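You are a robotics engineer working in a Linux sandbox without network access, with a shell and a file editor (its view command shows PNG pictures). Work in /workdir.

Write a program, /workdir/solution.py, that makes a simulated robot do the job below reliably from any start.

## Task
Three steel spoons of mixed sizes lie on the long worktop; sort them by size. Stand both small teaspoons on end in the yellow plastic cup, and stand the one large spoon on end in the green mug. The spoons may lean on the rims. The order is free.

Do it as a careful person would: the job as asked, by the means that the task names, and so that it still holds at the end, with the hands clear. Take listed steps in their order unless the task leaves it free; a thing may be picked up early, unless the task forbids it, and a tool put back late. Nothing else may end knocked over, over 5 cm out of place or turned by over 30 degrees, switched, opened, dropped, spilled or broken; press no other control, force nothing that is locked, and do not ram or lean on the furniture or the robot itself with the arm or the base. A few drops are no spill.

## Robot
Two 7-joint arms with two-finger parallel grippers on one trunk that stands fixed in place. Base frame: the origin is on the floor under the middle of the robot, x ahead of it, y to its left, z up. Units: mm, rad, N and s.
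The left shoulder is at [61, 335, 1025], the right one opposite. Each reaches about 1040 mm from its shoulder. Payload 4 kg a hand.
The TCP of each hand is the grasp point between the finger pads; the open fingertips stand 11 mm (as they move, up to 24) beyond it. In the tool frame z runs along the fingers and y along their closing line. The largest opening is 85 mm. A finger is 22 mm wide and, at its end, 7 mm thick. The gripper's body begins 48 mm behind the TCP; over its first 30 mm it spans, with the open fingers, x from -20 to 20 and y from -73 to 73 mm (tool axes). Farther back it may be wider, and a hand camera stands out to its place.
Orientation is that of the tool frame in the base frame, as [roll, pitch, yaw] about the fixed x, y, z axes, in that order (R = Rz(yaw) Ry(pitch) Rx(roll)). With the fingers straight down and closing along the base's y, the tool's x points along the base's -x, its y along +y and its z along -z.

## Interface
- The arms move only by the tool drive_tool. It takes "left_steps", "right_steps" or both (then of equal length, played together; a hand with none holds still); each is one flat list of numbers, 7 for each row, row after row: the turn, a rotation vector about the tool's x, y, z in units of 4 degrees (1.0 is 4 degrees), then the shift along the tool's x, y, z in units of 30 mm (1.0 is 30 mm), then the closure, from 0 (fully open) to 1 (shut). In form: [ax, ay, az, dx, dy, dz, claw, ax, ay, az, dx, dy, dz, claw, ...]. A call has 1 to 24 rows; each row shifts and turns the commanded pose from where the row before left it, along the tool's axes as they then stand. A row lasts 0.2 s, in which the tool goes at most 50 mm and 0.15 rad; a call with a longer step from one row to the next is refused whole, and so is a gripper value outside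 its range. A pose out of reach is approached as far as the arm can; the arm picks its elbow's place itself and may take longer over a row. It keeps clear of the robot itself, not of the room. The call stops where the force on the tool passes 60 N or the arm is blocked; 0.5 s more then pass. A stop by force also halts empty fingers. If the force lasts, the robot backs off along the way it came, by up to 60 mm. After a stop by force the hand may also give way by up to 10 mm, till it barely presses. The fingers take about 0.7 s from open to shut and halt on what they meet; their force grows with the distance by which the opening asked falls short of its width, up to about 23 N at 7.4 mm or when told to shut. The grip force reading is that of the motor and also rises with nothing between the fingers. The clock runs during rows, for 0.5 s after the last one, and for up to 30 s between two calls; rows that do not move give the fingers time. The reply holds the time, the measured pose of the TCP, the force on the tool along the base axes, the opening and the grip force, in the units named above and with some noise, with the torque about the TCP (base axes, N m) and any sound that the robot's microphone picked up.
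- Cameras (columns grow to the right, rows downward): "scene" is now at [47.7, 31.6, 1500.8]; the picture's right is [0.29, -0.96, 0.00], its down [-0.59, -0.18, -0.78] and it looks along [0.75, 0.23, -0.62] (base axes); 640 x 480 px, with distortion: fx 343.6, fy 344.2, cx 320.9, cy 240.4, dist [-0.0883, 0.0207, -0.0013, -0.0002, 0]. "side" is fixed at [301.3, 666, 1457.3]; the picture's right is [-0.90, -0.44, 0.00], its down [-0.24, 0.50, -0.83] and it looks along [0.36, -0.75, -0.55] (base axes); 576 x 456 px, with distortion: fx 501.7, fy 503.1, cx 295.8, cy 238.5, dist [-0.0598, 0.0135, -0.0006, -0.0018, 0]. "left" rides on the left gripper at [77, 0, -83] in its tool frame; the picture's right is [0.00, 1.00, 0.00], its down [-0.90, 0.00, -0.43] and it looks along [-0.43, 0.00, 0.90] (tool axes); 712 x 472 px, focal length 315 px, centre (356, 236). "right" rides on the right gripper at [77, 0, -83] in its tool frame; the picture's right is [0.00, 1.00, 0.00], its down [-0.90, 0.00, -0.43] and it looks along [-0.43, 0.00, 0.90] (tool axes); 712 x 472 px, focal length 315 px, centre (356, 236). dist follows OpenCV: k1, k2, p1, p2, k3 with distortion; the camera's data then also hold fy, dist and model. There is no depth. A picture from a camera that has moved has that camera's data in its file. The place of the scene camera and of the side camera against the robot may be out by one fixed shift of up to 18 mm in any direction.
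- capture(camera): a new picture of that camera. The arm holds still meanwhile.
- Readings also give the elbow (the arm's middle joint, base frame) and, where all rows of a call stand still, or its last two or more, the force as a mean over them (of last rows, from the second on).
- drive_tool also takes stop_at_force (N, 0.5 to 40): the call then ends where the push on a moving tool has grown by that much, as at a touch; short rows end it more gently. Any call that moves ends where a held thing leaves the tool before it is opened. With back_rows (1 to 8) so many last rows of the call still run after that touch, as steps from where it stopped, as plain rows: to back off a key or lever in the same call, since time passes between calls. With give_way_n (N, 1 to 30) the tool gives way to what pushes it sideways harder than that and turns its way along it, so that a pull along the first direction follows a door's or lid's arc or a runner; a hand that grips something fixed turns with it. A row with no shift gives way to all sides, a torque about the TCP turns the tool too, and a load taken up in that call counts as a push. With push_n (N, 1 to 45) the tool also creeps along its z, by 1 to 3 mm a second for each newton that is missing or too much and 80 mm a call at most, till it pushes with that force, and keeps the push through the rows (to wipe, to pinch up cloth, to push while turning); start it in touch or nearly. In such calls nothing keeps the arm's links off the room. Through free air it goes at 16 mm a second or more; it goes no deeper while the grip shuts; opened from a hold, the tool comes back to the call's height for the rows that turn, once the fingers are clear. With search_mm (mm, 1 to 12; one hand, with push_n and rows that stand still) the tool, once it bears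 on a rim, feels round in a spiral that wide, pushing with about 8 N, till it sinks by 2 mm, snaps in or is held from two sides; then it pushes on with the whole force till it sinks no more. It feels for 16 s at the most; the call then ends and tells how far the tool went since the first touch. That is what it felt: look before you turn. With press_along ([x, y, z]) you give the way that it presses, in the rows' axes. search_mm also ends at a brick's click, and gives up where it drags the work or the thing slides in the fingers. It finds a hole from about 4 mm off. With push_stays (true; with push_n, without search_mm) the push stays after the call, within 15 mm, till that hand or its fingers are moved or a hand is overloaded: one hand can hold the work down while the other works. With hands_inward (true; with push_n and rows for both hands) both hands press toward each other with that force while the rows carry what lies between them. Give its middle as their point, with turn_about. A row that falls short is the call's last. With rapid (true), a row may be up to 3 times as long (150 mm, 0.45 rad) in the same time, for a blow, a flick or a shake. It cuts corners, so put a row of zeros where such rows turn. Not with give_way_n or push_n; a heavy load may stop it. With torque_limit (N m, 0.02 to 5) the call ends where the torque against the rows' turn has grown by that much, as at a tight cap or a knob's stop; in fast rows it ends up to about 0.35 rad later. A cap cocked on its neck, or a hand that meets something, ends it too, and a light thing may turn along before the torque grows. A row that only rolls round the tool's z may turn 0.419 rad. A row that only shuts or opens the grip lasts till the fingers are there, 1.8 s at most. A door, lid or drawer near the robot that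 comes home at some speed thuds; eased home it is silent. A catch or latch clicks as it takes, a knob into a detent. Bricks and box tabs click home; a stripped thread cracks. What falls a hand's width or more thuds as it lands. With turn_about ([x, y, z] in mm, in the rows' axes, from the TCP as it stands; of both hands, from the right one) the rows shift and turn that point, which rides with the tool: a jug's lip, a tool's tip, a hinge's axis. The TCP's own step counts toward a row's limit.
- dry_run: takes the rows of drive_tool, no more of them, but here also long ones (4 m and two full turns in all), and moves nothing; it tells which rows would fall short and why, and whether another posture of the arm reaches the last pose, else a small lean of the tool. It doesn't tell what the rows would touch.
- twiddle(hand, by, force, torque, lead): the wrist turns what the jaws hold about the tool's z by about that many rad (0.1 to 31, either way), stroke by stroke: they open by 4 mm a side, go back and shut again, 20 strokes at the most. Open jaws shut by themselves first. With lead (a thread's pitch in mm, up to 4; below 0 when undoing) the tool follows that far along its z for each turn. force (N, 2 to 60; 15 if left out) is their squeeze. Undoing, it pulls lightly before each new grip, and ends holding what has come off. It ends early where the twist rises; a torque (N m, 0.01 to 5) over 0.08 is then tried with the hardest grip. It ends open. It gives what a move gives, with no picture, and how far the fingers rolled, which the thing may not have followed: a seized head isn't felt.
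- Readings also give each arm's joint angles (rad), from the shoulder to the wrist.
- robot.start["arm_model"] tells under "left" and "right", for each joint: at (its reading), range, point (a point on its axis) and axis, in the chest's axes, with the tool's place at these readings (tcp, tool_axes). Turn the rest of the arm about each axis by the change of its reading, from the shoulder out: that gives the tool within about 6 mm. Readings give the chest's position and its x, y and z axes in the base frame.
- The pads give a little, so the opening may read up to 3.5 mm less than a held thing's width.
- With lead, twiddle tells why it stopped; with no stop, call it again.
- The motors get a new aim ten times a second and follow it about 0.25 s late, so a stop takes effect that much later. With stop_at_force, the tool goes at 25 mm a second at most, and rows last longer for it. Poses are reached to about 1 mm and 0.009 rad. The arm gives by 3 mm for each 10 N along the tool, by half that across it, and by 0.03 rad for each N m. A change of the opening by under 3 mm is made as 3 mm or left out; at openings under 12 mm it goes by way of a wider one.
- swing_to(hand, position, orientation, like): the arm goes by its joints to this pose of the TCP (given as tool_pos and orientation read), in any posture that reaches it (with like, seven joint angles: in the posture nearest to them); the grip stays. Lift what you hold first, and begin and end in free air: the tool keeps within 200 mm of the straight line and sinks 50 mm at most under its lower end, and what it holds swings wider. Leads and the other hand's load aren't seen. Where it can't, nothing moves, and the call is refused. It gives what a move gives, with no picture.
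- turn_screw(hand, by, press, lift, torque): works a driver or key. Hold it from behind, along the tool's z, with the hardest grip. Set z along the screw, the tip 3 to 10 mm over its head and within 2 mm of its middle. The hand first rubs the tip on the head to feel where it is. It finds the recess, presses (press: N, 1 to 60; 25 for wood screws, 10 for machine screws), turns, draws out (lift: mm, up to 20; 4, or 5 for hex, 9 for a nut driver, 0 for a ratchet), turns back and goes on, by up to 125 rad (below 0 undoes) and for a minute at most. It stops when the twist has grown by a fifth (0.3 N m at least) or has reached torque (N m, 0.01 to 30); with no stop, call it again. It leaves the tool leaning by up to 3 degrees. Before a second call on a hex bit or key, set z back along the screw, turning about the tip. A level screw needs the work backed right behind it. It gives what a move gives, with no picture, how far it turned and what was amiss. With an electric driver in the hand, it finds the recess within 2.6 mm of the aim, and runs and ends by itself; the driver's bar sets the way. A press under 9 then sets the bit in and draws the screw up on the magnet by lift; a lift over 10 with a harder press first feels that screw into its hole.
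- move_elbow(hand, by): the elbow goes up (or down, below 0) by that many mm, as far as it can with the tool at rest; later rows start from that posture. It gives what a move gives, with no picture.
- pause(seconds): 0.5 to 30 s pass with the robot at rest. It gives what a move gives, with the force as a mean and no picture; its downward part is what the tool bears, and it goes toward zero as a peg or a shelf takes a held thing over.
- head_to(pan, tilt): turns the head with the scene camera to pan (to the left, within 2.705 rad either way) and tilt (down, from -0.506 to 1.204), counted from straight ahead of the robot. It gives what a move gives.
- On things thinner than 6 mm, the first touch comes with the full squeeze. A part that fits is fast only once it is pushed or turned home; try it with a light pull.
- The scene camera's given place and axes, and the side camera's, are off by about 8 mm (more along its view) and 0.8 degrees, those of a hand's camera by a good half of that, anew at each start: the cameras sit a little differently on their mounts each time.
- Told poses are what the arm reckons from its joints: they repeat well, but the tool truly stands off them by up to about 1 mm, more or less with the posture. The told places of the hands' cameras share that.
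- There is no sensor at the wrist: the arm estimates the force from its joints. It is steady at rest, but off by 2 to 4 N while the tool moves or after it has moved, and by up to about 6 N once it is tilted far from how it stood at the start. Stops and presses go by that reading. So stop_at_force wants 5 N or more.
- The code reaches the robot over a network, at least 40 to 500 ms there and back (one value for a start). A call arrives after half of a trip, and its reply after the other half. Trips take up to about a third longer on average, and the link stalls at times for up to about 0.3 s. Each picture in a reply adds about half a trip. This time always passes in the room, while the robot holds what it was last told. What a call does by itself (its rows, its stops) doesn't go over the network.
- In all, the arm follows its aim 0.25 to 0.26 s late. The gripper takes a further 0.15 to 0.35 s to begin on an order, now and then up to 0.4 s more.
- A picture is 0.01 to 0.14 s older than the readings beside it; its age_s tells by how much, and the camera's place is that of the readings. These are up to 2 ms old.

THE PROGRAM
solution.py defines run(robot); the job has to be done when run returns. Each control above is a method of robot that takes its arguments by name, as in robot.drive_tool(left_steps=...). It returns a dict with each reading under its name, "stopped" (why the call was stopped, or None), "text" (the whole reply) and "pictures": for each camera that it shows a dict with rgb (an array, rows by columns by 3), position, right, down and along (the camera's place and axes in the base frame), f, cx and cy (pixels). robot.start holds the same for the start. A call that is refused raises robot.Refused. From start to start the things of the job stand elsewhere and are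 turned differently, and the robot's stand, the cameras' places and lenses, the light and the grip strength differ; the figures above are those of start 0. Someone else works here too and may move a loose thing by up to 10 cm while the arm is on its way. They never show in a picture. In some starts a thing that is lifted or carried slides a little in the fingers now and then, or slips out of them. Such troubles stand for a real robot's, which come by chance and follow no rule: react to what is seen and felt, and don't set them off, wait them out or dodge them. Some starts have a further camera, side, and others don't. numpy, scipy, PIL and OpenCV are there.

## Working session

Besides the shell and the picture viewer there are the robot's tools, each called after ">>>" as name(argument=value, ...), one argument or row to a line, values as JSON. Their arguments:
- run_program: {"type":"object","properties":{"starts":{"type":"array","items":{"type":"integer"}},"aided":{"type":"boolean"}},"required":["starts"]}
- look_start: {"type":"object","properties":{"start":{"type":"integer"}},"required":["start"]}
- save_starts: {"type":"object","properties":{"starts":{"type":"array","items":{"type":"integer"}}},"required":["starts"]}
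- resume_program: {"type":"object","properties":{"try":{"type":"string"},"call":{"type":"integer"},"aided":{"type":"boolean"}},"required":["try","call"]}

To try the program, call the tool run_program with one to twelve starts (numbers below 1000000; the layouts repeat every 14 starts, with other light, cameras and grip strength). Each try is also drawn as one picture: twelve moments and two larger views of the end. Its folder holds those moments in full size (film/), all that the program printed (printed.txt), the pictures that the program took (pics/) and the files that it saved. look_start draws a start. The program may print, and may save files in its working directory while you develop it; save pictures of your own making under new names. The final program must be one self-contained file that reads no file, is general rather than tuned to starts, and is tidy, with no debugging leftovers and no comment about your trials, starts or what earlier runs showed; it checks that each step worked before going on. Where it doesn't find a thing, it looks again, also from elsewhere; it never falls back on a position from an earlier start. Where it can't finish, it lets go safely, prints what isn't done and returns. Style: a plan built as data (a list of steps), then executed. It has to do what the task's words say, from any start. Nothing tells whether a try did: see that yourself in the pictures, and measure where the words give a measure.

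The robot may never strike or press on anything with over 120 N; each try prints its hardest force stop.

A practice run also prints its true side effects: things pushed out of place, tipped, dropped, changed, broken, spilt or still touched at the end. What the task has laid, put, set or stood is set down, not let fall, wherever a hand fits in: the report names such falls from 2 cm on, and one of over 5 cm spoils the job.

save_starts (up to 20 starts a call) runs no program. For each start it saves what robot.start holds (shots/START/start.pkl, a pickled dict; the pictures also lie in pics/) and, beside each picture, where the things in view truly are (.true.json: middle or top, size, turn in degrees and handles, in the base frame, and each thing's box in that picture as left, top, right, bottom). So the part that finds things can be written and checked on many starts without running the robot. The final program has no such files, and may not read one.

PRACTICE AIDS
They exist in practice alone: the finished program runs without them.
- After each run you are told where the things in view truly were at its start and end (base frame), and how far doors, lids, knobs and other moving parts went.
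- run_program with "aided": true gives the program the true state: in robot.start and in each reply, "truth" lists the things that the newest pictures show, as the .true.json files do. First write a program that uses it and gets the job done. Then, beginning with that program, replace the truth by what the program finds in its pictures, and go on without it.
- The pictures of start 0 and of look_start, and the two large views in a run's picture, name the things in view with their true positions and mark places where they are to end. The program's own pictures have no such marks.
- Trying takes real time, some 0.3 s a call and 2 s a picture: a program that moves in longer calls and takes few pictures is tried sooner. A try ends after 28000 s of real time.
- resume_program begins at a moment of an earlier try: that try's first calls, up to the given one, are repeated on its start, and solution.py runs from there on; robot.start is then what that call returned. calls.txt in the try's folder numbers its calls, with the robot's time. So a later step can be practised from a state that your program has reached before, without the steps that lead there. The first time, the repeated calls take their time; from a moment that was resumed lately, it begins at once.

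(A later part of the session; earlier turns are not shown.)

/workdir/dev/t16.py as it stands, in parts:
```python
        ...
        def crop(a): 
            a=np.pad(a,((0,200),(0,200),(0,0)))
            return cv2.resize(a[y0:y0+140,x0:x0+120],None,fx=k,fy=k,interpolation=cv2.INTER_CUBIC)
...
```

View /workdir/runs/015_start29/film.png

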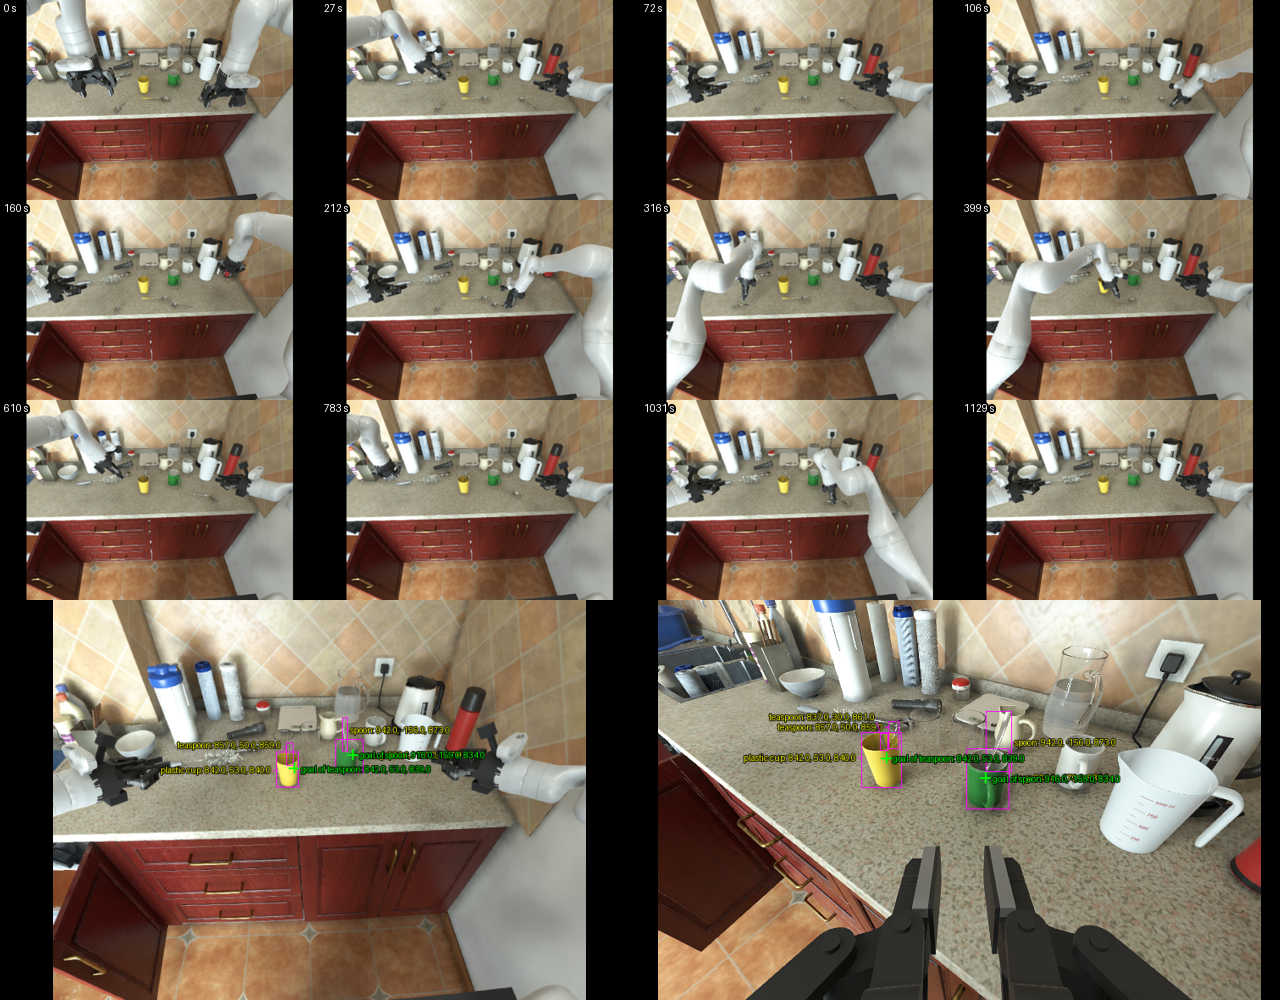

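```bash
cd /workdir && ls runs/015_start29 runs/015_start29/film && cat dev/ends.py
```

```text
runs/015_start29:
calls.txt
film
film.png
pics
printed.txt
solution.py

runs/015_start29/film:
00_0s.png
01_27s.png
02_72s.png
03_106s.png
04_160s.png
05_212s.png
06_316s.png
07_399s.png
08_610s.png
09_783s.png
10_1031s.png
11_1129s.png
import pickle,sys,glob,numpy as np
for f in sorted(sum((glob.glob(f'/workdir/runs/{a}*/log.pkl') for a in sys.argv[1:]),[])):
    log=pickle.load(open(f,'rb')); T={}
    caps=[e for e in log if e['name']=='capture'][-10:]
    for e in caps:
        for t in e['reply'].get('truth',[]): T[t['name'],tuple(t['centre'])]=t
    mug=[t for t in T.values() if t['name']=='mug'][-1]
    o=f.split('/')[-2]
    for t in T.values():
        if t['name']=='spoon': o+=f"  L tilt {t.get('tilt')} c {np.subtract(t['centre'],mug['centre'])} yaw {t['yaw']} z {t.get('foot_top_z')} h {np.subtract(t['handles'][0],mug['centre'])} mugyaw {mug['yaw']}"
    o+='  tea '+str([t.get('tilt') for t in T.values() if t['name']=='teaspoon'])
    print(o)
```

```bash
cd /workdir && cat > dev/endsheet.py <<'E'
import sys,glob
from PIL import Image,ImageDraw
fs=sorted(glob.glob(f'/workdir/runs/{sys.argv[1]}_start*/film.png'))
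W,H=500,330
sheet=Image.new('RGB',(W*3,H*((len(fs)+2)//3)))
for i,f in enumerate(fs):
    im=Image.open(f).convert('RGB').crop((658,600,1262,1000)).resize((W,H))
    ImageDraw.Draw(im).text((4,H-14),f.split('/')[-2],fill=(255,255,0))
    sheet.paste(im,((i%3)*W,(i//3)*H))
sheet.save(f'/workdir/v/ends_{sys.argv[1]}.png')
E
python dev/endsheet.py 015; for s in 28 29 31 34; do echo == $s; cat runs/015_start$s/printed.txt; done; sed -n 1,60p runs/015_start28/calls.txt | cut -c1-200
```

```text
== 28
Trying again with a teaspoon: the spoon slipped out.
Done: 2 of 2 teaspoon(s) in the yellow cup.
Done: 1 of 1 large spoon(s) in the green mug.
== 29
Trying again with a teaspoon: the spoon slipped out.
Trying again with a large spoon: the spoon slipped out.
Trying again with a large spoon: the spoon slipped out.
Trying again with a large spoon: the spoon slipped out.
Trying again with a large spoon: the spoon is not where it was.
Done: 2 of 2 teaspoon(s) in the yellow cup.
Done: 1 of 1 large spoon(s) in the green mug.
== 31
Trying again with a teaspoon: the spoon slipped out.
Trying again with a large spoon: the spoon slipped out.
Done: 2 of 2 teaspoon(s) in the yellow cup.
Done: 1 of 1 large spoon(s) in the green mug.
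== 34
Trying again with a large spoon: the spoon slipped out.
Done: 2 of 2 teaspoon(s) in the yellow cup.
Done: 1 of 1 large spoon(s) in the green mug.
1 5.6 s swing_to
2 11.9 s swing_to
3 21.4 s swing_to
4 21.9 s capture
5 24.8 s swing_to
6 25.1 s capture
7 28.2 s swing_to
8 28.6 s capture
9 34.2 s swing_to
10 34.6 s capture
11 45.1 s swing_to
12 45.4 s capture
13 55.1 s swing_to
14 55.4 s capture
15 58.4 s swing_to
16 58.7 s capture
17 61.8 s swing_to
18 62.2 s capture
19 67.9 s swing_to
20 68.3 s capture
21 78.7 s swing_to
22 79.1 s capture
23 94.7 s capture
24 99.9 s swing_to
25 102.0 s drive_tool
26 104.4 s drive_tool
27 104.7 s capture
28 106.2 s dry_run
29 107.7 s drive_tool
30 108.0 s capture
31 109.8 s drive_tool
32 112.4 s drive_tool
33 114.3 s drive_tool
34 114.6 s capture
35 116.4 s drive_tool
36 122.2 s drive_tool
37 122.5 s capture
38 124.7 s drive_tool
39 125.0 s capture
40 127.6 s drive_tool
41 130.3 s drive_tool
42 130.6 s capture
43 132.4 s drive_tool
44 136.0 s drive_tool
45 143.3 s swing_to
46 143.7 s capture
47 150.6 s swing_to
48 152.2 s drive_tool
49 154.7 s drive_tool
50 155.0 s capture
51 156.5 s dry_run
52 157.9 s drive_tool
53 158.4 s capture
54 160.3 s drive_tool
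55 162.7 s drive_tool
56 164.4 s drive_tool
57 165.8 s drive_tool
58 167.0 s drive_tool
59 169.5 s drive_tool
60 171.1 s drive_tool
```

View /workdir/v/ends_015.png

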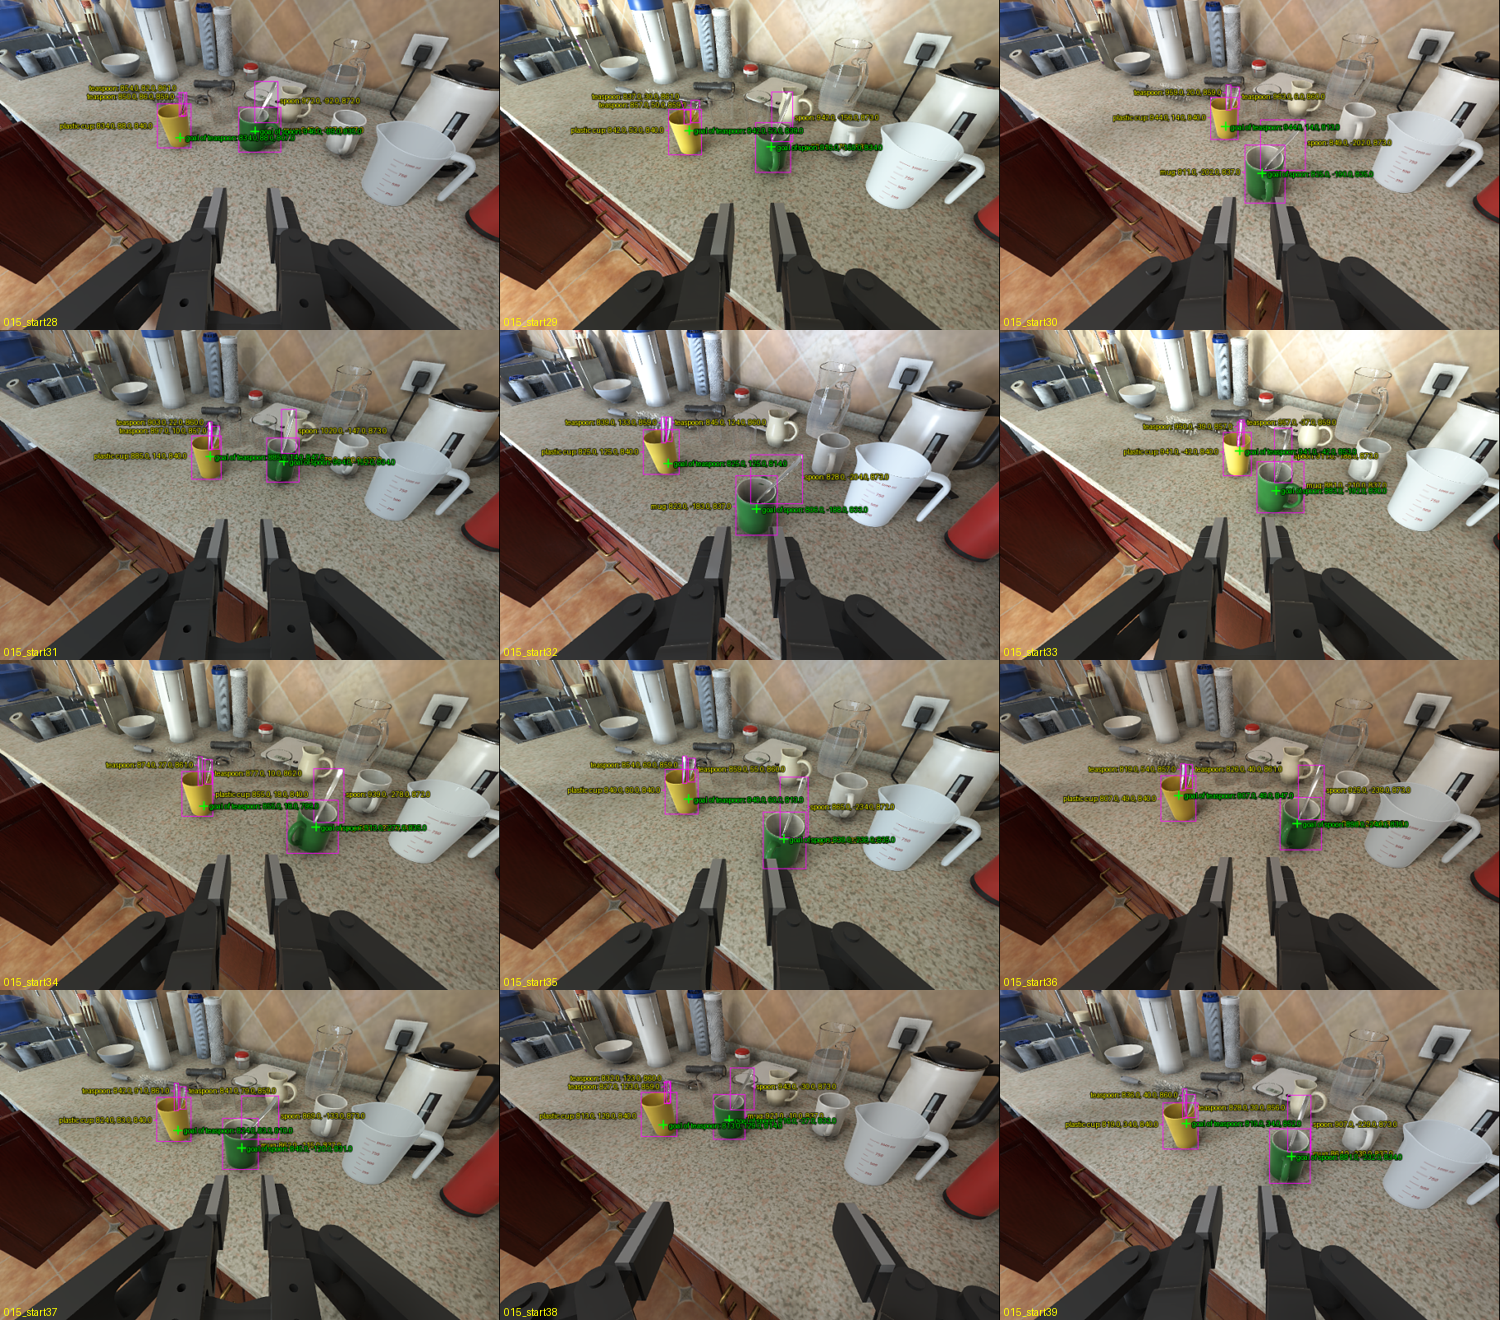

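```bash
cd /workdir && sed -n 1,420p solution.py
```

```text
"""Stand two teaspoons in the yellow cup and the large spoon in the green mug."""
import contextlib
import itertools
from dataclasses import dataclass, field, replace

import cv2
import numpy as np
from numpy import radians as rad
from scipy import ndimage
from scipy.optimize import least_squares
from scipy.spatial.distance import cdist
from scipy.spatial.transform import Rotation
from scipy.stats import siegelslopes

SIDE = {"left": 1, "right": -1}
OTHER = {"left": "right", "right": "left"}
UP = np.array([0.0, 0.0, 1.0])


class Trouble(Exception):
    """A step did not work."""


class Refusal(Trouble):
    """The robot refused a move, and nothing moved."""


class Mishap(Trouble):
    """A step was undone by chance, so the same way may be tried again."""


# ---------------------------------------------------------------- geometry

def unit(vector):
    return np.asarray(vector, float) / np.linalg.norm(vector)


def heading(angle):
    return np.array([np.cos(angle), np.sin(angle), 0.0])


def wrap(angle):
    return (angle + np.pi) % (2 * np.pi) - np.pi


def rigid(shift=(0, 0, 0), turn=(0, 0, 0)):
    """A 4x4 pose from a shift and a rotation vector."""
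    pose = np.eye(4)
    pose[:3, :3] = cv2.Rodrigues(np.array(turn, float))[0]
    pose[:3, 3] = shift
    return pose


def apply(pose, points):
    return np.asarray(points, float) @ pose[:3, :3].T + pose[:3, 3]


def apply_all(poses, points):
    """The points as each of an array of poses places them."""
    poses = np.asarray(poses)
    return points @ poses[..., :3, :3].swapaxes(-1, -2) + poses[..., None, :3, 3]


def turn_between(start, end):
    """The rotation vector from one pose to another, in the axes of the first."""
    return Rotation.from_matrix(start[:3, :3].T @ end[:3, :3]).as_rotvec()


def tool_pose(position, azimuth, tilt):
    """Fingers tilted from straight down toward an azimuth, the camera on top."""
    return (rigid(position, UP * azimuth) @ rigid(turn=(0, -tilt, 0))
            @ rigid(turn=(np.pi, 0, 0)))


def shifted(pose, shift):
    return rigid(shift) @ pose


def distance(start, end):
    return np.linalg.norm(end[:3, 3] - start[:3, 3])


def glide(start, end, step=20.0, turn=0.1, long_way=False):
    """Poses on a straight line; the fingers swing the short way and roll either way round."""
    target = start[:3, :3].T @ end[:3, 2]
    axis = np.cross(UP, target)
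    swing = axis / (np.linalg.norm(axis) + 1e-12) * np.arccos(np.clip(target[2], -1, 1))
    roll = turn_between(start @ rigid(turn=swing), end)[2]
    if long_way:
        roll -= 2 * np.pi * np.sign(roll)
    shift = end[:3, 3] - start[:3, 3]
    count = int(max(np.linalg.norm(shift) / step, np.hypot(np.linalg.norm(swing), roll) / turn)) + 1
    return [shifted(start, shift * part) @ rigid(turn=swing * part) @ rigid(turn=UP * roll * part)
            for part in np.arange(1, count + 1) / count]


def through(poses, step=20.0, turn=0.1):
    """The poses on straight lines from the first of these through the others."""
    return [pose for start, end in zip(poses, poses[1:]) for pose in glide(start, end, step, turn)]


# ---------------------------------------------------------------- pictures

class View:
    """A picture of a hand's camera, with the pose that it was taken from."""

    def __init__(self, hand, picture, mounts):
        self.hand, self.mounts = hand, mounts
        self.rgb = np.asarray(picture["rgb"], np.uint8)
        self.grey = cv2.cvtColor(self.rgb, cv2.COLOR_RGB2GRAY).astype(np.float32)
        self.colour = cv2.GaussianBlur(np.log(self.rgb.astype(np.float32) + 25), (0, 0), 0.6)
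        self.lens = np.array([[picture["f"], 0, picture["cx"]],
                              [0, picture["f"], picture["cy"]], [0, 0, 1]])
        self.told = np.eye(4)
        self.told[:3] = np.column_stack(
            [picture[key] for key in ("right", "down", "along", "position")])
        self.open_sight = ~self.fingers()
        self.cues = None

    @property
    def pose(self):
        return self.told @ self.mounts[self.hand]

    def fingers(self):
        """The wide dark patches that reach in from the picture's lower edge."""
        smooth = cv2.GaussianBlur(self.grey, (0, 0), 1.5)
        dark = smooth < 0.5 * np.percentile(smooth, 70)
        dark[:int(0.55 * len(dark))] = False
        labels = ndimage.label(ndimage.binary_opening(dark, np.ones((9, 9))))[0]
        rooted = np.isin(labels, labels[-2][labels[-2] > 0])
        return ndimage.binary_dilation(rooted, iterations=6)

    def read(self, worktop, vessels=(), earlier=None, spoons_then=()):
        """Work out the cues for spoons: edges and odd colour, each with where it counts.

        With an earlier view, what has changed is odd instead, except where spoons lay then.
        """
        sight = self.open_sight.copy()
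        for vessel in vessels:
            sight &= ~vessel.silhouette(self, vessel.foot, spare=4)
        ground = self.on_plane(self.pixels(), worktop.height)
        surface = sight & (self.rays(self.pixels())[..., 2] < 0)
        if earlier:
            surface &= worktop.depth(ground) > 5
            vacant = np.all([spoon.gap(ground) > 30 for spoon in spoons_then], axis=0)
            odd = 1.3 * np.sqrt(self.change(earlier)) * surface * vacant
        else:
            surface &= worktop.margin(ground) > 0
            odd = oddness(self.colour, surface)
        self.cues = np.float32(np.dstack([edge_directions(self.colour, sight), sight, odd, surface]))
        return self

    def change(self, earlier):
        """From 0 to 1: how much each pixel differs from an earlier view from the same pose."""
        before = earlier.sample(earlier.colour, self.pose[:3, 3] + 400 * self.rays(self.pixels()))
        contrast = ndimage.morphological_gradient(before, (5, 5, 1)).mean(axis=2, keepdims=True)
        return oddness((self.colour - before) / (0.15 + contrast), self.open_sight) ** 4

    def pixels(self):
        return np.dstack(np.indices(self.grey.shape)[::-1])

    def rays(self, pixels):
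        inverse = self.pose[:3, :3] @ np.linalg.inv(self.lens)
        return pixels @ inverse[:, :2].T + inverse[:, 2]

    def project(self, points):
        """Pixels of base-frame points; those behind the camera fall outside."""
        seen = apply(np.linalg.inv(self.pose), points) @ self.lens.T
        return np.where(seen[..., 2:] > 1, seen[..., :2] / np.maximum(seen[..., 2:], 1), -1e4)

    def weight(self, points):
        """How much this view counts at a place: fully from nearby, little from afar."""
        return np.minimum(1, 400 / np.linalg.norm(points - self.told[:3, 3], axis=-1)) ** 4

    def on_plane(self, pixels, height):
        place, rays = self.pose[:3, 3], self.rays(pixels)
        return place + rays * ((height - place[2]) / rays[..., 2:])

    def sample(self, image, points):
        """An image's values where a two-dimensional array of points shows in it."""
        pixels = self.project(points).astype(np.float32)
        return cv2.remap(np.asarray(image, np.float32), pixels, None, cv2.INTER_LINEAR)


def edge_directions(colour, mask):
    """The doubled angle of the edge at each pixel, as a vector of length 1 at most."""
    across, down = (cv2.Scharr(colour, -1, *order) for order in ((1, 0), (0, 1)))
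    xx, yy, xy = (cv2.GaussianBlur(part.mean(axis=2), (0, 0), 0.7)
                  for part in (across ** 2, down ** 2, across * down))
    floor = 1.5 * np.median((xx + yy)[mask]) + 1e-6
    return np.dstack([yy - xx, -2 * xy]) * (mask / (xx + yy + floor))[..., None]


def oddness(colour, surface):
    """From 0 to 1: how unlike the surface around it each pixel's colour is."""
    if surface.mean() < 0.05:
        return np.zeros(surface.shape)
    filled = np.where(surface[..., None], colour, np.median(colour[surface], axis=0))
    small = cv2.resize(filled, None, fx=1 / 8, fy=1 / 8, interpolation=cv2.INTER_AREA)
    offset = colour - cv2.resize(ndimage.median_filter(small, (17, 17, 1)), colour.shape[1::-1])
    usual = sample = offset[surface][::7]
    for _ in range(4):
        weights = np.linalg.inv(np.cov(usual.T) + 1e-7 * np.eye(3))
        distance = (sample @ weights * sample).sum(axis=1)
        usual = sample[distance <= 1.3 * min(9, np.percentile(distance, 80))]
    odd = (offset @ weights * offset).sum(axis=2)
    return surface * odd / (odd + 5 * np.median(distance) + 1e-6)


def plane_grid(low, high, step, height):
    x, y = np.meshgrid(np.arange(low[0], high[0], step), np.arange(low[1], high[1], step),
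                       indexing="ij")
    return np.dstack([x, y, np.full(x.shape, height)])


def matched_pixels(views):
    """For each pair of views, the features that they share on one plane."""
    sift, matcher = cv2.SIFT_create(1500, contrastThreshold=0.015), cv2.BFMatcher()
    found = [sift.detectAndCompute(view.grey.astype(np.uint8), view.open_sight.astype(np.uint8))
             for view in views]
    for i, j in itertools.combinations(range(len(views)), 2):
        (spots_i, marks_i), (spots_j, marks_j) = found[i], found[j]
        if min(len(spots_i), len(spots_j)) < 30:
            continue
        pairs = np.array([(*spots_i[a.queryIdx].pt, *spots_j[a.trainIdx].pt)
                          for a, b in matcher.knnMatch(marks_i, marks_j, k=2)
                          if a.distance < 0.75 * b.distance])
        if len(pairs) < 30:
            continue
        kept = cv2.findHomography(pairs[:, :2], pairs[:, 2:], cv2.RANSAC, 1.5)[1].ravel() > 0
        if kept.sum() >= 25:
            yield views[i], views[j], pairs[kept][::max(1, kept.sum() // 40)]


def calibrate(views, mounts):
    """Correct the cameras' mounts till the views agree; returns the worktop's height."""
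    matches = list(matched_pixels(views))
    if len(matches) < 3:
        raise Trouble("the worktop could not be measured")
    spread = np.tile([2.5, 2.5, 2.5, 0.006, 0.006, 0.006], 2)

    def misfit(values):
        for hand, error in zip(SIDE, (values[1:] * spread).reshape(2, 6)):
            mounts[hand] = rigid(error[:3], error[3:])
        gaps = [(a.on_plane(pairs[:, :2], values[0]) - b.on_plane(pairs[:, 2:], values[0]))[:, :2]
                for a, b, pairs in matches]
        return np.r_[np.concatenate(gaps).ravel() / 2, values[1:]]

    guess = np.r_[views[0].told[2, 3] - 350, np.zeros(12)]
    best = least_squares(misfit, guess, loss="soft_l1", x_scale="jac").x
    misfit(best)
    return best[0]


class Worktop:
    """The worktop's height, its front edge, and where its surface was seen to be bare."""
    LOW, HIGH, STEP = np.array([300.0, -1000.0]), np.array([1300.0, 1000.0]), 2.0
    CLUTTER_HEIGHT = 170.0

    def __init__(self, views, height):
        self.height = height
        grid = plane_grid(self.LOW, self.HIGH, self.STEP, height)
        bare = self.textured(views, grid)
        self.span = np.percentile(grid[bare][:, 1], [0.1, 99.9]) + [10, -10]
        self.edge = self.front_edge(views, grid, bare)
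        front = (self.depth(grid) < 60) & (self.span[0] < grid[..., 1]) & (grid[..., 1] < self.span[1])
        self.room = self.STEP * ndimage.distance_transform_edt(ndimage.binary_fill_holes(bare | front))

    @staticmethod
    def textured(views, grid):
        """The largest patch of the grid whose pattern looks the same from two places."""
        patterns = []
        for view in views:
            flat = view.sample(cv2.GaussianBlur(view.grey, (0, 0), 0.7), grid)
            detail = cv2.GaussianBlur(flat, (0, 0), 0.6) - cv2.GaussianBlur(flat, (0, 0), 2)
            detail /= np.sqrt(cv2.GaussianBlur(detail ** 2, (0, 0), 2.5) + 0.3)
            patterns.append(detail * (view.sample(view.open_sight, grid) > 0.99))
        agreement = np.max([cv2.blur(a * b, (11, 11))
                            for a, b in itertools.combinations(patterns, 2)], axis=0)
        labels = ndimage.label(ndimage.binary_opening(agreement > 0.5, iterations=5))[0]
        return labels == 1 + np.argmax(np.bincount(labels.ravel())[1:])

    @staticmethod
    def front_edge(views, grid, bare):
        """Slope and offset of the line x(y) with the sharpest step near the bare patch's front."""
        steps = sum(np.abs(np.gradient(view.sample(view.grey, grid), axis=0))
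                    * (view.sample(view.open_sight, grid) > 0.99) for view in views)
        near = np.abs(np.arange(len(bare))[:, None] - bare.argmax(axis=0)) < 15
        columns = np.flatnonzero(bare.any(axis=0))
        x, y, _ = grid[(steps * near).argmax(axis=0)[columns], columns].T
        return tuple(siegelslopes(x, y))

    def depth(self, points):
        """How far behind the front edge each point lies."""
        return points[..., 0] - np.polyval(self.edge, points[..., 1])

    def clearing(self, points):
        """How far each point lies from the unknown things behind and beside the bare surface."""
        cells = np.moveaxis((points[..., :2] - self.LOW) / self.STEP, -1, 0).reshape(2, -1)
        return ndimage.map_coordinates(self.room, cells, order=1, mode="nearest").reshape(points.shape[:-1])

    def margin(self, points):
        """How far within the bare surface each point lies; below 0 outside it."""
        return np.minimum(self.depth(points) - 5, self.clearing(points) - 11)

    def gap(self, points):
        """Each point's distance from those unknown things, and from walls at either end."""
        over = np.maximum(points[..., 2] - self.height - self.CLUTTER_HEIGHT, 0)
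        return np.min([np.hypot(self.clearing(points), over),
                       points[..., 1] - self.span[0], self.span[1] - points[..., 1]], axis=0)


# ---------------------------------------------------------------- spoons

# The shape of a spoon that lies bowl up, in fractions of its length from the handle's end.
HANDLE_END, BOWL_START, BOWL_HALF_WIDTH, BOWL_TAPER = 0.03, 0.68, 0.102, 0.15
PROFILE = ([0.0, 0.08, 0.16, 0.24, 0.32, 0.42, 0.53, 0.62, 0.68, 1.0],
           [0.014, 0.009, 0.011, 0.021, 0.037, 0.058, 0.079, 0.090, 0.085, 0.068])
HALF_WIDTH = ([0.03, 0.11, 0.24, 0.37, 0.50, 0.61, 0.67],
              [0.029, 0.031, 0.030, 0.025, 0.020, 0.016, 0.016])
LENGTH = {"teaspoon": 140.0, "large spoon": 189.0}
# Scores from which a shape is worth a finer fit, counts where a spoon is expected, and counts anywhere.
ROUGH_SPOON, EXPECTED_SPOON = 0.35, 0.45
FAINT_SPOON, SURE_SPOON, PLAIN_SPOON = 0.6, 0.66, 0.72


def spoon_outline():
    """Points on the outline of a spoon of length 1, and the outline's direction there."""
    shaft = np.linspace(HANDLE_END + 0.01, BOWL_START - 0.03, 24)
    width = np.interp(shaft, *HALF_WIDTH)
    cap, ring = rad(np.linspace(120, 240, 7)), rad(np.linspace(-155, 155, 44))
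    middle, half = (1 + BOWL_START) / 2, (1 - BOWL_START) / 2
    strokes = [np.c_[shaft, width][::-1],
               np.c_[HANDLE_END * (1 + np.cos(cap)), HANDLE_END * np.sin(cap)],
               np.c_[shaft, -width],
               np.c_[middle + half * np.cos(ring),
                     BOWL_HALF_WIDTH * np.sin(ring) * (1 - BOWL_TAPER * np.cos(ring))]]
    strokes = [np.c_[stroke, np.interp(stroke[:, 0], *PROFILE)] for stroke in strokes]
    directions = np.vstack([np.gradient(stroke, axis=0) for stroke in strokes])
    return np.vstack(strokes), directions / np.linalg.norm(directions, axis=1)[:, None]


OUTLINE, ALONG_OUTLINE = spoon_outline()
IN_BOWL = OUTLINE[:, 0] > BOWL_START
INSIDE = OUTLINE + np.cross(UP, ALONG_OUTLINE) * np.where(IN_BOWL, 0.025, 0.012)[:, None]
OUTSIDE = OUTLINE - np.cross(UP, ALONG_OUTLINE) * np.resize([0.05, 0.12, 0.09], len(OUTLINE))[:, None]
BOWL_BOTTOM, HEEL = (0.84, 0, 0), (0.97, 0, 0.04)
HULL = np.vstack([OUTLINE[::5], [(0, 0, 0), BOWL_BOTTOM, (1, 0, PROFILE[1][-1])]])


@dataclass
class Spoon:
    """Its pose has the origin under the handle's end, x toward the bowl and z up."""
    kind: str
    pose: np.ndarray
    face_down: bool = False
    score: float = 0.0

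    @property
    def length(self):
        return LENGTH[self.kind]

    @property
    def pitch(self):
        return -np.arcsin(self.pose[2, 0])

    def shape(self, points):
        """Points of the model spoon in its own frame; face down, it rests on its bowl's rim."""
        x, y, z = np.moveaxis(np.asarray(points, float), -1, 0)
        return self.length * np.stack([x, y, 0.125 - 0.053 * x - z if self.face_down else z], axis=-1)

    def local(self, fraction):
        """Points on its middle line, in its own frame."""
        height = np.interp(fraction, *PROFILE)
        return self.shape(np.stack([fraction, 0 * height, height], axis=-1))

    @property
    def hull(self):
        return apply(self.pose, self.shape(HULL))

    def placed(self, pose):
        return replace(self, pose=pose)

    def flat(self, height):
        """The same spoon laid level at a height, its handle's end under where it is now."""
        yaw = np.arctan2(self.pose[1, 0], self.pose[0, 0])
        return self.placed(rigid((*self.pose[:2, 3], height), UP * yaw))

    def at(self, fraction):
        return apply(self.pose, self.local(fraction))

    def turned(self, fraction, turn, shift=(0, 0, 0)):
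        """The same spoon moved in its own axes, about a point of its middle line."""
        pivot = self.local(fraction)
        return self.placed(self.pose @ rigid(pivot + shift, turn) @ rigid(-pivot))

    def gap(self, points):
        """Each point's distance from the boxes round its handle and its bowl."""
        local = apply(np.linalg.inv(self.pose), points)
        boxes = self.length * np.array([[(0.35, 0, 0.04), (0.35, 0.03, 0.05)],
                                        [(0.84, 0, 0.05), (0.16, BOWL_HALF_WIDTH, 0.05)]])
        return np.min([np.linalg.norm(np.maximum(np.abs(local - middle) - half, 0), axis=-1)
                       for middle, half in boxes], axis=0)


def spoon_scores(views, spoon, poses, on_worktop):
    """How well the views show this spoon at each of the poses: by its edges, and its colour."""
    outline, onward, inside, outside = (
        apply_all(poses, spoon.shape(points))
        for points in (OUTLINE, OUTLINE + ALONG_OUTLINE / spoon.length, INSIDE, OUTSIDE))
    total, seen = np.zeros((2, *outline.shape[:2]))
    for view in views:
        dx, dy = np.moveaxis(view.project(onward) - view.project(outline), -1, 0)
        cosine, sine, visible = np.moveaxis(view.sample(view.cues, outline)[..., :3], -1, 0)
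        match = ((dx * dx - dy * dy) * cosine + 2 * dx * dy * sine) / (dx * dx + dy * dy + 1e-9)
        if on_worktop:
            inner, outer = view.sample(view.cues, inside), view.sample(view.cues, outside)
            match += inner[..., 3] - (1.5 * outer[..., 3] + 0.35 * (1 - outer[..., 4])) * inner[..., 4]
        weight = view.weight(outline.mean(axis=(0, 1)))
        total, seen = total + weight * match, seen + weight * visible
```

>>> run_program(
  starts=[40,41,1042,2053,3064,4075,5086,6097,7108,8119,9130,10141],
)

```text
start 40: the program ran to its end; ended at 416 s after 152 calls; force stops 0; side effects: none; picture: runs/016_start40/film.png
truly, at the start (base frame, mm): teaspoon middle [707.0, 356.0, 797.0], turned 154.0 degrees; plastic cup middle [892.0, 99.0, 840.0], turned 158.0 degrees; spoon middle [695.0, 78.0, 799.0], turned -29.0 degrees; mug middle [817.0, -58.0, 837.0], turned -93.0 degrees; teaspoon middle [718.0, -240.0, 797.0], turned 166.0 degrees
truly, at the end (base frame, mm): teaspoon middle [910.0, 95.0, 860.0], turned 168.0 degrees; plastic cup middle [892.0, 99.0, 840.0], turned 158.0 degrees; spoon middle [852.0, -55.0, 883.0], turned 155.0 degrees; mug middle [817.0, -58.0, 837.0], turned -93.0 degrees; teaspoon middle [911.0, 109.0, 861.0], turned -156.0 degrees
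truly, parts that move: filter cupboard door turns from 0 (shut) to 88 (open) degrees: 0 at the start, 0 to 0 on the way, 0 at the end; kettle switch turns from 0 (shut) to 14 (open) degrees: 0 at the start, 0 to 0 on the way, 0 at the end; corner cupboard door turns from 0 (shut) to 80 (open) degrees: 0 at the start, 0 to 0 on the way, 0 at the end; top drawer slides from 0 (shut) to 400 (open) mm: 0 at the start, 0 to 0 on the way, 0 at the end; kitchen scale tare button slides from 0 (shut) to 2 (open) mm: -0 at the start, -0 to -0 on the way, -0 at the end; middle drawer slides from 0 (shut) to 400 (open) mm: 0 at the start, 0 to 0 on the way, 0 at the end
Done: 2 of 2 teaspoon(s) in the yellow cup.
Done: 1 of 1 large spoon(s) in the green mug.

start 41: the program ran to its end; ended at 719 s after 262 calls; force stops 0; side effects: none; picture: runs/016_start41/film.png
truly, at the start (base frame, mm): teaspoon middle [750.0, 375.0, 797.0], turned -131.0 degrees; plastic cup middle [839.0, 39.0, 840.0], turned -70.0 degrees; spoon middle [742.0, 43.0, 799.0], turned 97.0 degrees; mug middle [853.0, -182.0, 837.0], turned -142.0 degrees; teaspoon middle [697.0, -410.0, 797.0], turned -38.0 degrees
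truly, at the end (base frame, mm): teaspoon middle [858.0, 36.0, 860.0], turned 153.0 degrees; plastic cup middle [839.0, 39.0, 840.0], turned -70.0 degrees; spoon middle [898.0, -165.0, 877.0], turned -169.0 degrees; mug middle [853.0, -182.0, 837.0], turned -141.0 degrees; teaspoon middle [849.0, 44.0, 856.0], turned -161.0 degrees
truly, parts that move: corner cupboard door turns from 0 (shut) to 80 (open) degrees: 0 at the start, 0 to 0 on the way, 0 at the end; top drawer slides from 0 (shut) to 400 (open) mm: 0 at the start, 0 to 0 on the way, 0 at the end; middle drawer slides from 0 (shut) to 400 (open) mm: 0 at the start, 0 to 0 on the way, 0 at the end; kitchen scale tare button slides from 0 (shut) to 2 (open) mm: -0 at the start, -0 to -0 on the way, -0 at the end; filter cupboard door turns from 0 (shut) to 88 (open) degrees: 0 at the start, 0 to 0 on the way, 0 at the end; kettle lid turns from 0 (shut) to 82 (open) degrees: -0 at the start, -0 to -0 on the way, -0 at the end
Trying again with a teaspoon: the spoon slipped out.
Trying again with a large spoon: the spoon slipped out.
Done: 2 of 2 teaspoon(s) in the yellow cup.
Done: 1 of 1 large spoon(s) in the green mug.

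start 1042: the program ran to its end; ended at 519 s after 182 calls; force stops 0; side effects: none; picture: runs/016_start1042/film.png
truly, at the start (base frame, mm): teaspoon middle [782.0, 295.0, 797.0], turned -163.0 degrees; plastic cup middle [855.0, 18.0, 840.0], turned -163.0 degrees; spoon middle [733.0, 8.0, 799.0], turned 65.0 degrees; mug middle [896.0, -270.0, 837.0], turned 157.0 degrees; teaspoon middle [801.0, -486.0, 797.0], turned 148.0 degrees
truly, at the end (base frame, mm): teaspoon middle [874.0, 13.0, 860.0], turned 151.0 degrees; plastic cup middle [855.0, 18.0, 840.0], turned -163.0 degrees; spoon middle [940.0, -277.0, 873.0], turned -179.0 degrees; mug middle [896.0, -270.0, 837.0], turned 157.0 degrees; teaspoon middle [870.0, 25.0, 859.0], turned -163.0 degrees
truly, parts that move: top drawer slides from 0 (shut) to 400 (open) mm: 0 at the start, 0 to 0 on the way, 0 at the end; middle drawer slides from 0 (shut) to 400 (open) mm: 0 at the start, 0 to 0 on the way, 0 at the end; kitchen scale tare button slides from 0 (shut) to 2 (open) mm: -0 at the start, -0 to -0 on the way, -0 at the end; kettle switch turns from 0 (shut) to 14 (open) degrees: 0 at the start, 0 to 0 on the way, 0 at the end; corner cupboard door turns from 0 (shut) to 80 (open) degrees: 0 at the start, 0 to 0 on the way, 0 at the end; kettle lid turns from 0 (shut) to 82 (open) degrees: -0 at the start, -0 to -0 on the way, -0 at the end; filter cupboard door turns from 0 (shut) to 88 (open) degrees: 0 at the start, 0 to 0 on the way, 0 at the end
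Trying again with a teaspoon: the spoon is not where it was.
Done: 2 of 2 teaspoon(s) in the yellow cup.
Done: 1 of 1 large spoon(s) in the green mug.

start 2053: the program ran to its end; ended at 566 s after 192 calls; force stops 0; side effects: none; picture: runs/016_start2053/film.png
truly, at the start (base frame, mm): teaspoon middle [750.0, 378.0, 797.0], turned -119.0 degrees; plastic cup middle [824.0, 83.0, 840.0], turned -61.0 degrees; spoon middle [692.0, 108.0, 799.0], turned -70.0 degrees; mug middle [862.0, -115.0, 837.0], turned 16.0 degrees; teaspoon middle [684.0, -226.0, 797.0], turned -41.0 degrees
truly, at the end (base frame, mm): teaspoon middle [841.0, 77.0, 859.0], turned 165.0 degrees; plastic cup middle [824.0, 83.0, 840.0], turned -61.0 degrees; spoon middle [813.0, -99.0, 885.0], turned -31.0 degrees; mug middle [862.0, -115.0, 837.0], turned 16.0 degrees; teaspoon middle [842.0, 94.0, 861.0], turned -144.0 degrees
truly, parts that move: filter cupboard door turns from 0 (shut) to 88 (open) degrees: 0 at the start, 0 to 0 on the way, 0 at the end; top drawer slides from 0 (shut) to 400 (open) mm: 0 at the start, 0 to 0 on the way, 0 at the end; kitchen scale tare button slides from 0 (shut) to 2 (open) mm: -0 at the start, -0 to -0 on the way, -0 at the end; middle drawer slides from 0 (shut) to 400 (open) mm: 0 at the start, 0 to 0 on the way, 0 at the end
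Trying again with a large spoon: the spoon slipped out.
Trying again with a large spoon: no new spoon shows in the green mug.
Done: 2 of 2 teaspoon(s) in the yellow cup.
Done: 1 of 1 large spoon(s) in the green mug.

start 3064: the program ran to its end; ended at 422 s after 152 calls; force stops 0; side effects: none; picture: runs/016_start3064/film.png
truly, at the start (base frame, mm): teaspoon middle [707.0, 356.0, 797.0], turned 153.0 degrees; plastic cup middle [892.0, 99.0, 840.0], turned 158.0 degrees; spoon middle [695.0, 78.0, 799.0], turned -29.0 degrees; mug middle [817.0, -58.0, 837.0], turned -93.0 degrees; teaspoon middle [718.0, -240.0, 797.0], turned 166.0 degrees
truly, at the end (base frame, mm): teaspoon middle [911.0, 93.0, 860.0], turned 161.0 degrees; plastic cup middle [892.0, 99.0, 840.0], turned 158.0 degrees; spoon middle [851.0, -56.0, 882.0], turned 154.0 degrees; mug middle [817.0, -58.0, 837.0], turned -93.0 degrees; teaspoon middle [901.0, 107.0, 856.0], turned -174.0 degrees
truly, parts that move: top drawer slides from 0 (shut) to 400 (open) mm: 0 at the start, 0 to 0 on the way, 0 at the end; middle drawer slides from 0 (shut) to 400 (open) mm: 0 at the start, 0 to 0 on the way, 0 at the end; kitchen scale tare button slides from 0 (shut) to 2 (open) mm: -0 at the start, -0 to -0 on the way, -0 at the end; filter cupboard door turns from 0 (shut) to 88 (open) degrees: 0 at the start, 0 to 0 on the way, 0 at the end
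Done: 2 of 2 teaspoon(s) in the yellow cup.
Done: 1 of 1 large spoon(s) in the green mug.

start 4075: the program did not end by itself; ended at 193 s after 59 calls; force stops 0; side effects: none; picture: runs/016_start4075/film.png
truly, at the start (base frame, mm): teaspoon middle [703.0, 197.0, 797.0], turned 149.0 degrees; plastic cup middle [842.0, 53.0, 840.0], turned -168.0 degrees; spoon middle [752.0, -24.0, 799.0], turned -98.0 degrees; mug middle [902.0, -170.0, 837.0], turned -142.0 degrees; teaspoon middle [691.0, -363.0, 797.0], turned 42.0 degrees
truly, at the end (base frame, mm): teaspoon middle [703.0, 197.0, 797.0], turned 149.0 degrees; plastic cup middle [842.0, 53.0, 840.0], turned -168.0 degrees; spoon middle [752.0, -24.0, 799.0], turned -98.0 degrees; mug middle [902.0, -170.0, 837.0], turned -142.0 degrees; teaspoon middle [726.0, -334.0, 797.0], turned 51.0 degrees
truly, parts that move: corner cupboard door turns from 0 (shut) to 80 (open) degrees: 0 at the start, 0 to 0 on the way, 0 at the end; filter cupboard door turns from 0 (shut) to 88 (open) degrees: 0 at the start, 0 to 0 on the way, 0 at the end; top drawer slides from 0 (shut) to 400 (open) mm: 0 at the start, 0 to 0 on the way, 0 at the end
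Trying again with a teaspoon: the spoon slipped out.

start 5086: the program ran to its end; ended at 507 s after 184 calls; force stops 0; side effects: none; picture: runs/016_start5086/film.png
truly, at the start (base frame, mm): teaspoon middle [730.0, 437.0, 797.0], turned -64.0 degrees; plastic cup middle [825.0, 125.0, 840.0], turned 44.0 degrees; spoon middle [709.0, 84.0, 799.0], turned -88.0 degrees; mug middle [823.0, -183.0, 837.0], turned 17.0 degrees; teaspoon middle [709.0, -318.0, 797.0], turned 106.0 degrees
truly, at the end (base frame, mm): teaspoon middle [841.0, 121.0, 859.0], turned 174.0 degrees; plastic cup middle [825.0, 125.0, 840.0], turned 44.0 degrees; spoon middle [829.0, -202.0, 873.0], turned 145.0 degrees; mug middle [823.0, -183.0, 837.0], turned 17.0 degrees; teaspoon middle [844.0, 132.0, 861.0], turned -143.0 degrees
truly, parts that move: top drawer slides from 0 (shut) to 400 (open) mm: 0 at the start, 0 to 0 on the way, 0 at the end; middle drawer slides from 0 (shut) to 400 (open) mm: 0 at the start, 0 to 0 on the way, 0 at the end; kettle switch turns from 0 (shut) to 14 (open) degrees: 0 at the start, 0 to 0 on the way, 0 at the end; corner cupboard door turns from 0 (shut) to 80 (open) degrees: 0 at the start, 0 to 0 on the way, 0 at the end; kitchen scale tare button slides from 0 (shut) to 2 (open) mm: -0 at the start, -0 to -0 on the way, -0 at the end; filter cupboard door turns from 0 (shut) to 88 (open) degrees: 0 at the start, 0 to 0 on the way, 0 at the end; kettle lid turns from 0 (shut) to 82 (open) degrees: -0 at the start, -0 to -0 on the way, -0 at the end
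Trying again with a teaspoon: the spoon is not where it was.
Done: 2 of 2 teaspoon(s) in the yellow cup.
Done: 1 of 1 large spoon(s) in the green mug.

start 6097: the program ran to its end; ended at 359 s after 134 calls; force stops 0; side effects: none; picture: runs/016_start6097/film.png
truly, at the start (base frame, mm): teaspoon middle [691.0, 372.0, 797.0], turned -72.0 degrees; plastic cup middle [840.0, 60.0, 840.0], turned 85.0 degrees; spoon middle [708.0, -37.0, 799.0], turned 48.0 degrees; mug middle [821.0, -238.0, 837.0], turned -175.0 degrees; teaspoon middle [823.0, -383.0, 797.0], turned 148.0 degrees
truly, at the end (base frame, mm): teaspoon middle [861.0, 54.0, 861.0], turned 157.0 degrees; plastic cup middle [840.0, 60.0, 840.0], turned 85.0 degrees; spoon middle [865.0, -234.0, 873.0], turned -174.0 degrees; mug middle [821.0, -238.0, 837.0], turned -175.0 degrees; teaspoon middle [856.0, 69.0, 859.0], turned -155.0 degrees
truly, parts that move: top drawer slides from 0 (shut) to 400 (open) mm: 0 at the start, 0 to 0 on the way, 0 at the end; middle drawer slides from 0 (shut) to 400 (open) mm: 0 at the start, 0 to 0 on the way, 0 at the end; kettle switch turns from 0 (shut) to 14 (open) degrees: 0 at the start, 0 to 0 on the way, 0 at the end; kettle lid turns from 0 (shut) to 82 (open) degrees: -0 at the start, -0 to -0 on the way, -0 at the end; corner cupboard door turns from 0 (shut) to 80 (open) degrees: 0 at the start, 0 to 0 on the way, 0 at the end; filter cupboard door turns from 0 (shut) to 88 (open) degrees: 0 at the start, 0 to 0 on the way, 0 at the end
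Done: 2 of 2 teaspoon(s) in the yellow cup.
Done: 1 of 1 large spoon(s) in the green mug.

start 7108: the program ran to its end; ended at 731 s after 243 calls; force stops 0; side effects: none; picture: runs/016_start7108/film.png
truly, at the start (base frame, mm): teaspoon middle [731.0, 289.0, 797.0], turned 176.0 degrees; plastic cup middle [813.0, 129.0, 840.0], turned -114.0 degrees; spoon middle [720.0, 70.0, 799.0], turned -90.0 degrees; mug middle [921.0, -10.0, 837.0], turned 74.0 degrees; teaspoon middle [640.0, -32.0, 797.0], turned -88.0 degrees
truly, at the end (base frame, mm): teaspoon middle [828.0, 125.0, 860.0], turned 164.0 degrees; plastic cup middle [813.0, 129.0, 840.0], turned -114.0 degrees; spoon middle [943.0, -27.0, 872.0], turned -177.0 degrees; mug middle [921.0, -10.0, 837.0], turned 75.0 degrees; teaspoon middle [833.0, 124.0, 860.0], turned 166.0 degrees
truly, parts that move: filter cupboard door turns from 0 (shut) to 88 (open) degrees: 0 at the start, 0 to 0 on the way, 0 at the end; top drawer slides from 0 (shut) to 400 (open) mm: 0 at the start, 0 to 0 on the way, 0 at the end; kitchen scale tare button slides from 0 (shut) to 2 (open) mm: -0 at the start, -0 to -0 on the way, -0 at the end; middle drawer slides from 0 (shut) to 400 (open) mm: 0 at the start, 0 to 0 on the way, 0 at the end
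Trying again with a teaspoon: the spoon slipped out.
Trying again with a large spoon: the spoon slipped out.
Done: 2 of 2 teaspoon(s) in the yellow cup.
Done: 1 of 1 large spoon(s) in the green mug.

start 8119: the program ran to its end; ended at 398 s after 151 calls; force stops 0; side effects: none; picture: runs/016_start8119/film.png
truly, at the start (base frame, mm): teaspoon middle [750.0, 375.0, 797.0], turned -131.0 degrees; plastic cup middle [839.0, 39.0, 840.0], turned -70.0 degrees; spoon middle [742.0, 43.0, 799.0], turned 97.0 degrees; mug middle [853.0, -182.0, 837.0], turned -142.0 degrees; teaspoon middle [697.0, -410.0, 797.0], turned -38.0 degrees
truly, at the end (base frame, mm): teaspoon middle [856.0, 32.0, 859.0], turned 161.0 degrees; plastic cup middle [839.0, 39.0, 840.0], turned -70.0 degrees; spoon middle [893.0, -167.0, 872.0], turned -170.0 degrees; mug middle [853.0, -182.0, 837.0], turned -141.0 degrees; teaspoon middle [857.0, 50.0, 861.0], turned -151.0 degrees
truly, parts that move: corner cupboard door turns from 0 (shut) to 80 (open) degrees: 0 at the start, 0 to 0 on the way, 0 at the end; kitchen scale tare button slides from 0 (shut) to 2 (open) mm: -0 at the start, -0 to -0 on the way, -0 at the end; top drawer slides from 0 (shut) to 400 (open) mm: 0 at the start, 0 to 0 on the way, 0 at the end; middle drawer slides from 0 (shut) to 400 (open) mm: 0 at the start, 0 to 0 on the way, 0 at the end; filter cupboard door turns from 0 (shut) to 88 (open) degrees: 0 at the start, 0 to 0 on the way, 0 at the end; kettle lid turns from 0 (shut) to 82 (open) degrees: -0 at the start, -0 to -0 on the way, -0 at the end
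Done: 2 of 2 teaspoon(s) in the yellow cup.
Done: 1 of 1 large spoon(s) in the green mug.

start 9130: the program ran to its end; ended at 470 s after 165 calls; force stops 0; side effects: none; picture: runs/016_start9130/film.png
truly, at the start (base frame, mm): teaspoon middle [786.0, 224.0, 797.0], turned -81.0 degrees; plastic cup middle [944.0, 14.0, 840.0], turned 75.0 degrees; spoon middle [770.0, 20.0, 799.0], turned -90.0 degrees; mug middle [811.0, -202.0, 837.0], turned -139.0 degrees; teaspoon middle [690.0, -75.0, 797.0], turned 94.0 degrees
truly, at the end (base frame, mm): teaspoon middle [963.0, 6.0, 861.0], turned 153.0 degrees; plastic cup middle [944.0, 14.0, 840.0], turned 75.0 degrees; spoon middle [847.0, -206.0, 873.0], turned 147.0 degrees; mug middle [811.0, -202.0, 837.0], turned -139.0 degrees; teaspoon middle [961.0, 20.0, 859.0], turned -162.0 degrees
truly, parts that move: top drawer slides from 0 (shut) to 400 (open) mm: 0 at the start, 0 to 0 on the way, 0 at the end; middle drawer slides from 0 (shut) to 400 (open) mm: 0 at the start, 0 to 0 on the way, 0 at the end; kitchen scale tare button slides from 0 (shut) to 2 (open) mm: -0 at the start, -0 to -0 on the way, -0 at the end; filter cupboard door turns from 0 (shut) to 88 (open) degrees: 0 at the start, 0 to 0 on the way, 0 at the end
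Trying again with a teaspoon: the spoon is not where it was.
Done: 2 of 2 teaspoon(s) in the yellow cup.
Done: 1 of 1 large spoon(s) in the green mug.

start 10141: the program ran to its end; ended at 368 s after 134 calls; force stops 0; side effects: none; picture: runs/016_start10141/film.png
truly, at the start (base frame, mm): teaspoon middle [773.0, 146.0, 797.0], turned 126.0 degrees; plastic cup middle [941.0, -42.0, 840.0], turned -172.0 degrees; spoon middle [755.0, -92.0, 799.0], turned 77.0 degrees; mug middle [881.0, -210.0, 837.0], turned -96.0 degrees; teaspoon middle [756.0, -420.0, 797.0], turned -95.0 degrees
truly, at the end (base frame, mm): teaspoon middle [954.0, -48.0, 858.0], turned 171.0 degrees; plastic cup middle [941.0, -42.0, 840.0], turned -172.0 degrees; spoon middle [909.0, -188.0, 872.0], turned -169.0 degrees; mug middle [881.0, -210.0, 837.0], turned -96.0 degrees; teaspoon middle [959.0, -37.0, 860.0], turned -161.0 degrees
truly, parts that move: corner cupboard door turns from 0 (shut) to 80 (open) degrees: 0 at the start, 0 to 0 on the way, 0 at the end; filter cupboard door turns from 0 (shut) to 88 (open) degrees: 0 at the start, 0 to 0 on the way, 0 at the end; top drawer slides from 0 (shut) to 400 (open) mm: 0 at the start, 0 to 0 on the way, 0 at the end; kitchen scale tare button slides from 0 (shut) to 2 (open) mm: -0 at the start, -0 to -0 on the way, -0 at the end; middle drawer slides from 0 (shut) to 400 (open) mm: 0 at the start, 0 to 0 on the way, 0 at the end
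Done: 2 of 2 teaspoon(s) in the yellow cup.
Done: 1 of 1 large spoon(s) in the green mug.
```

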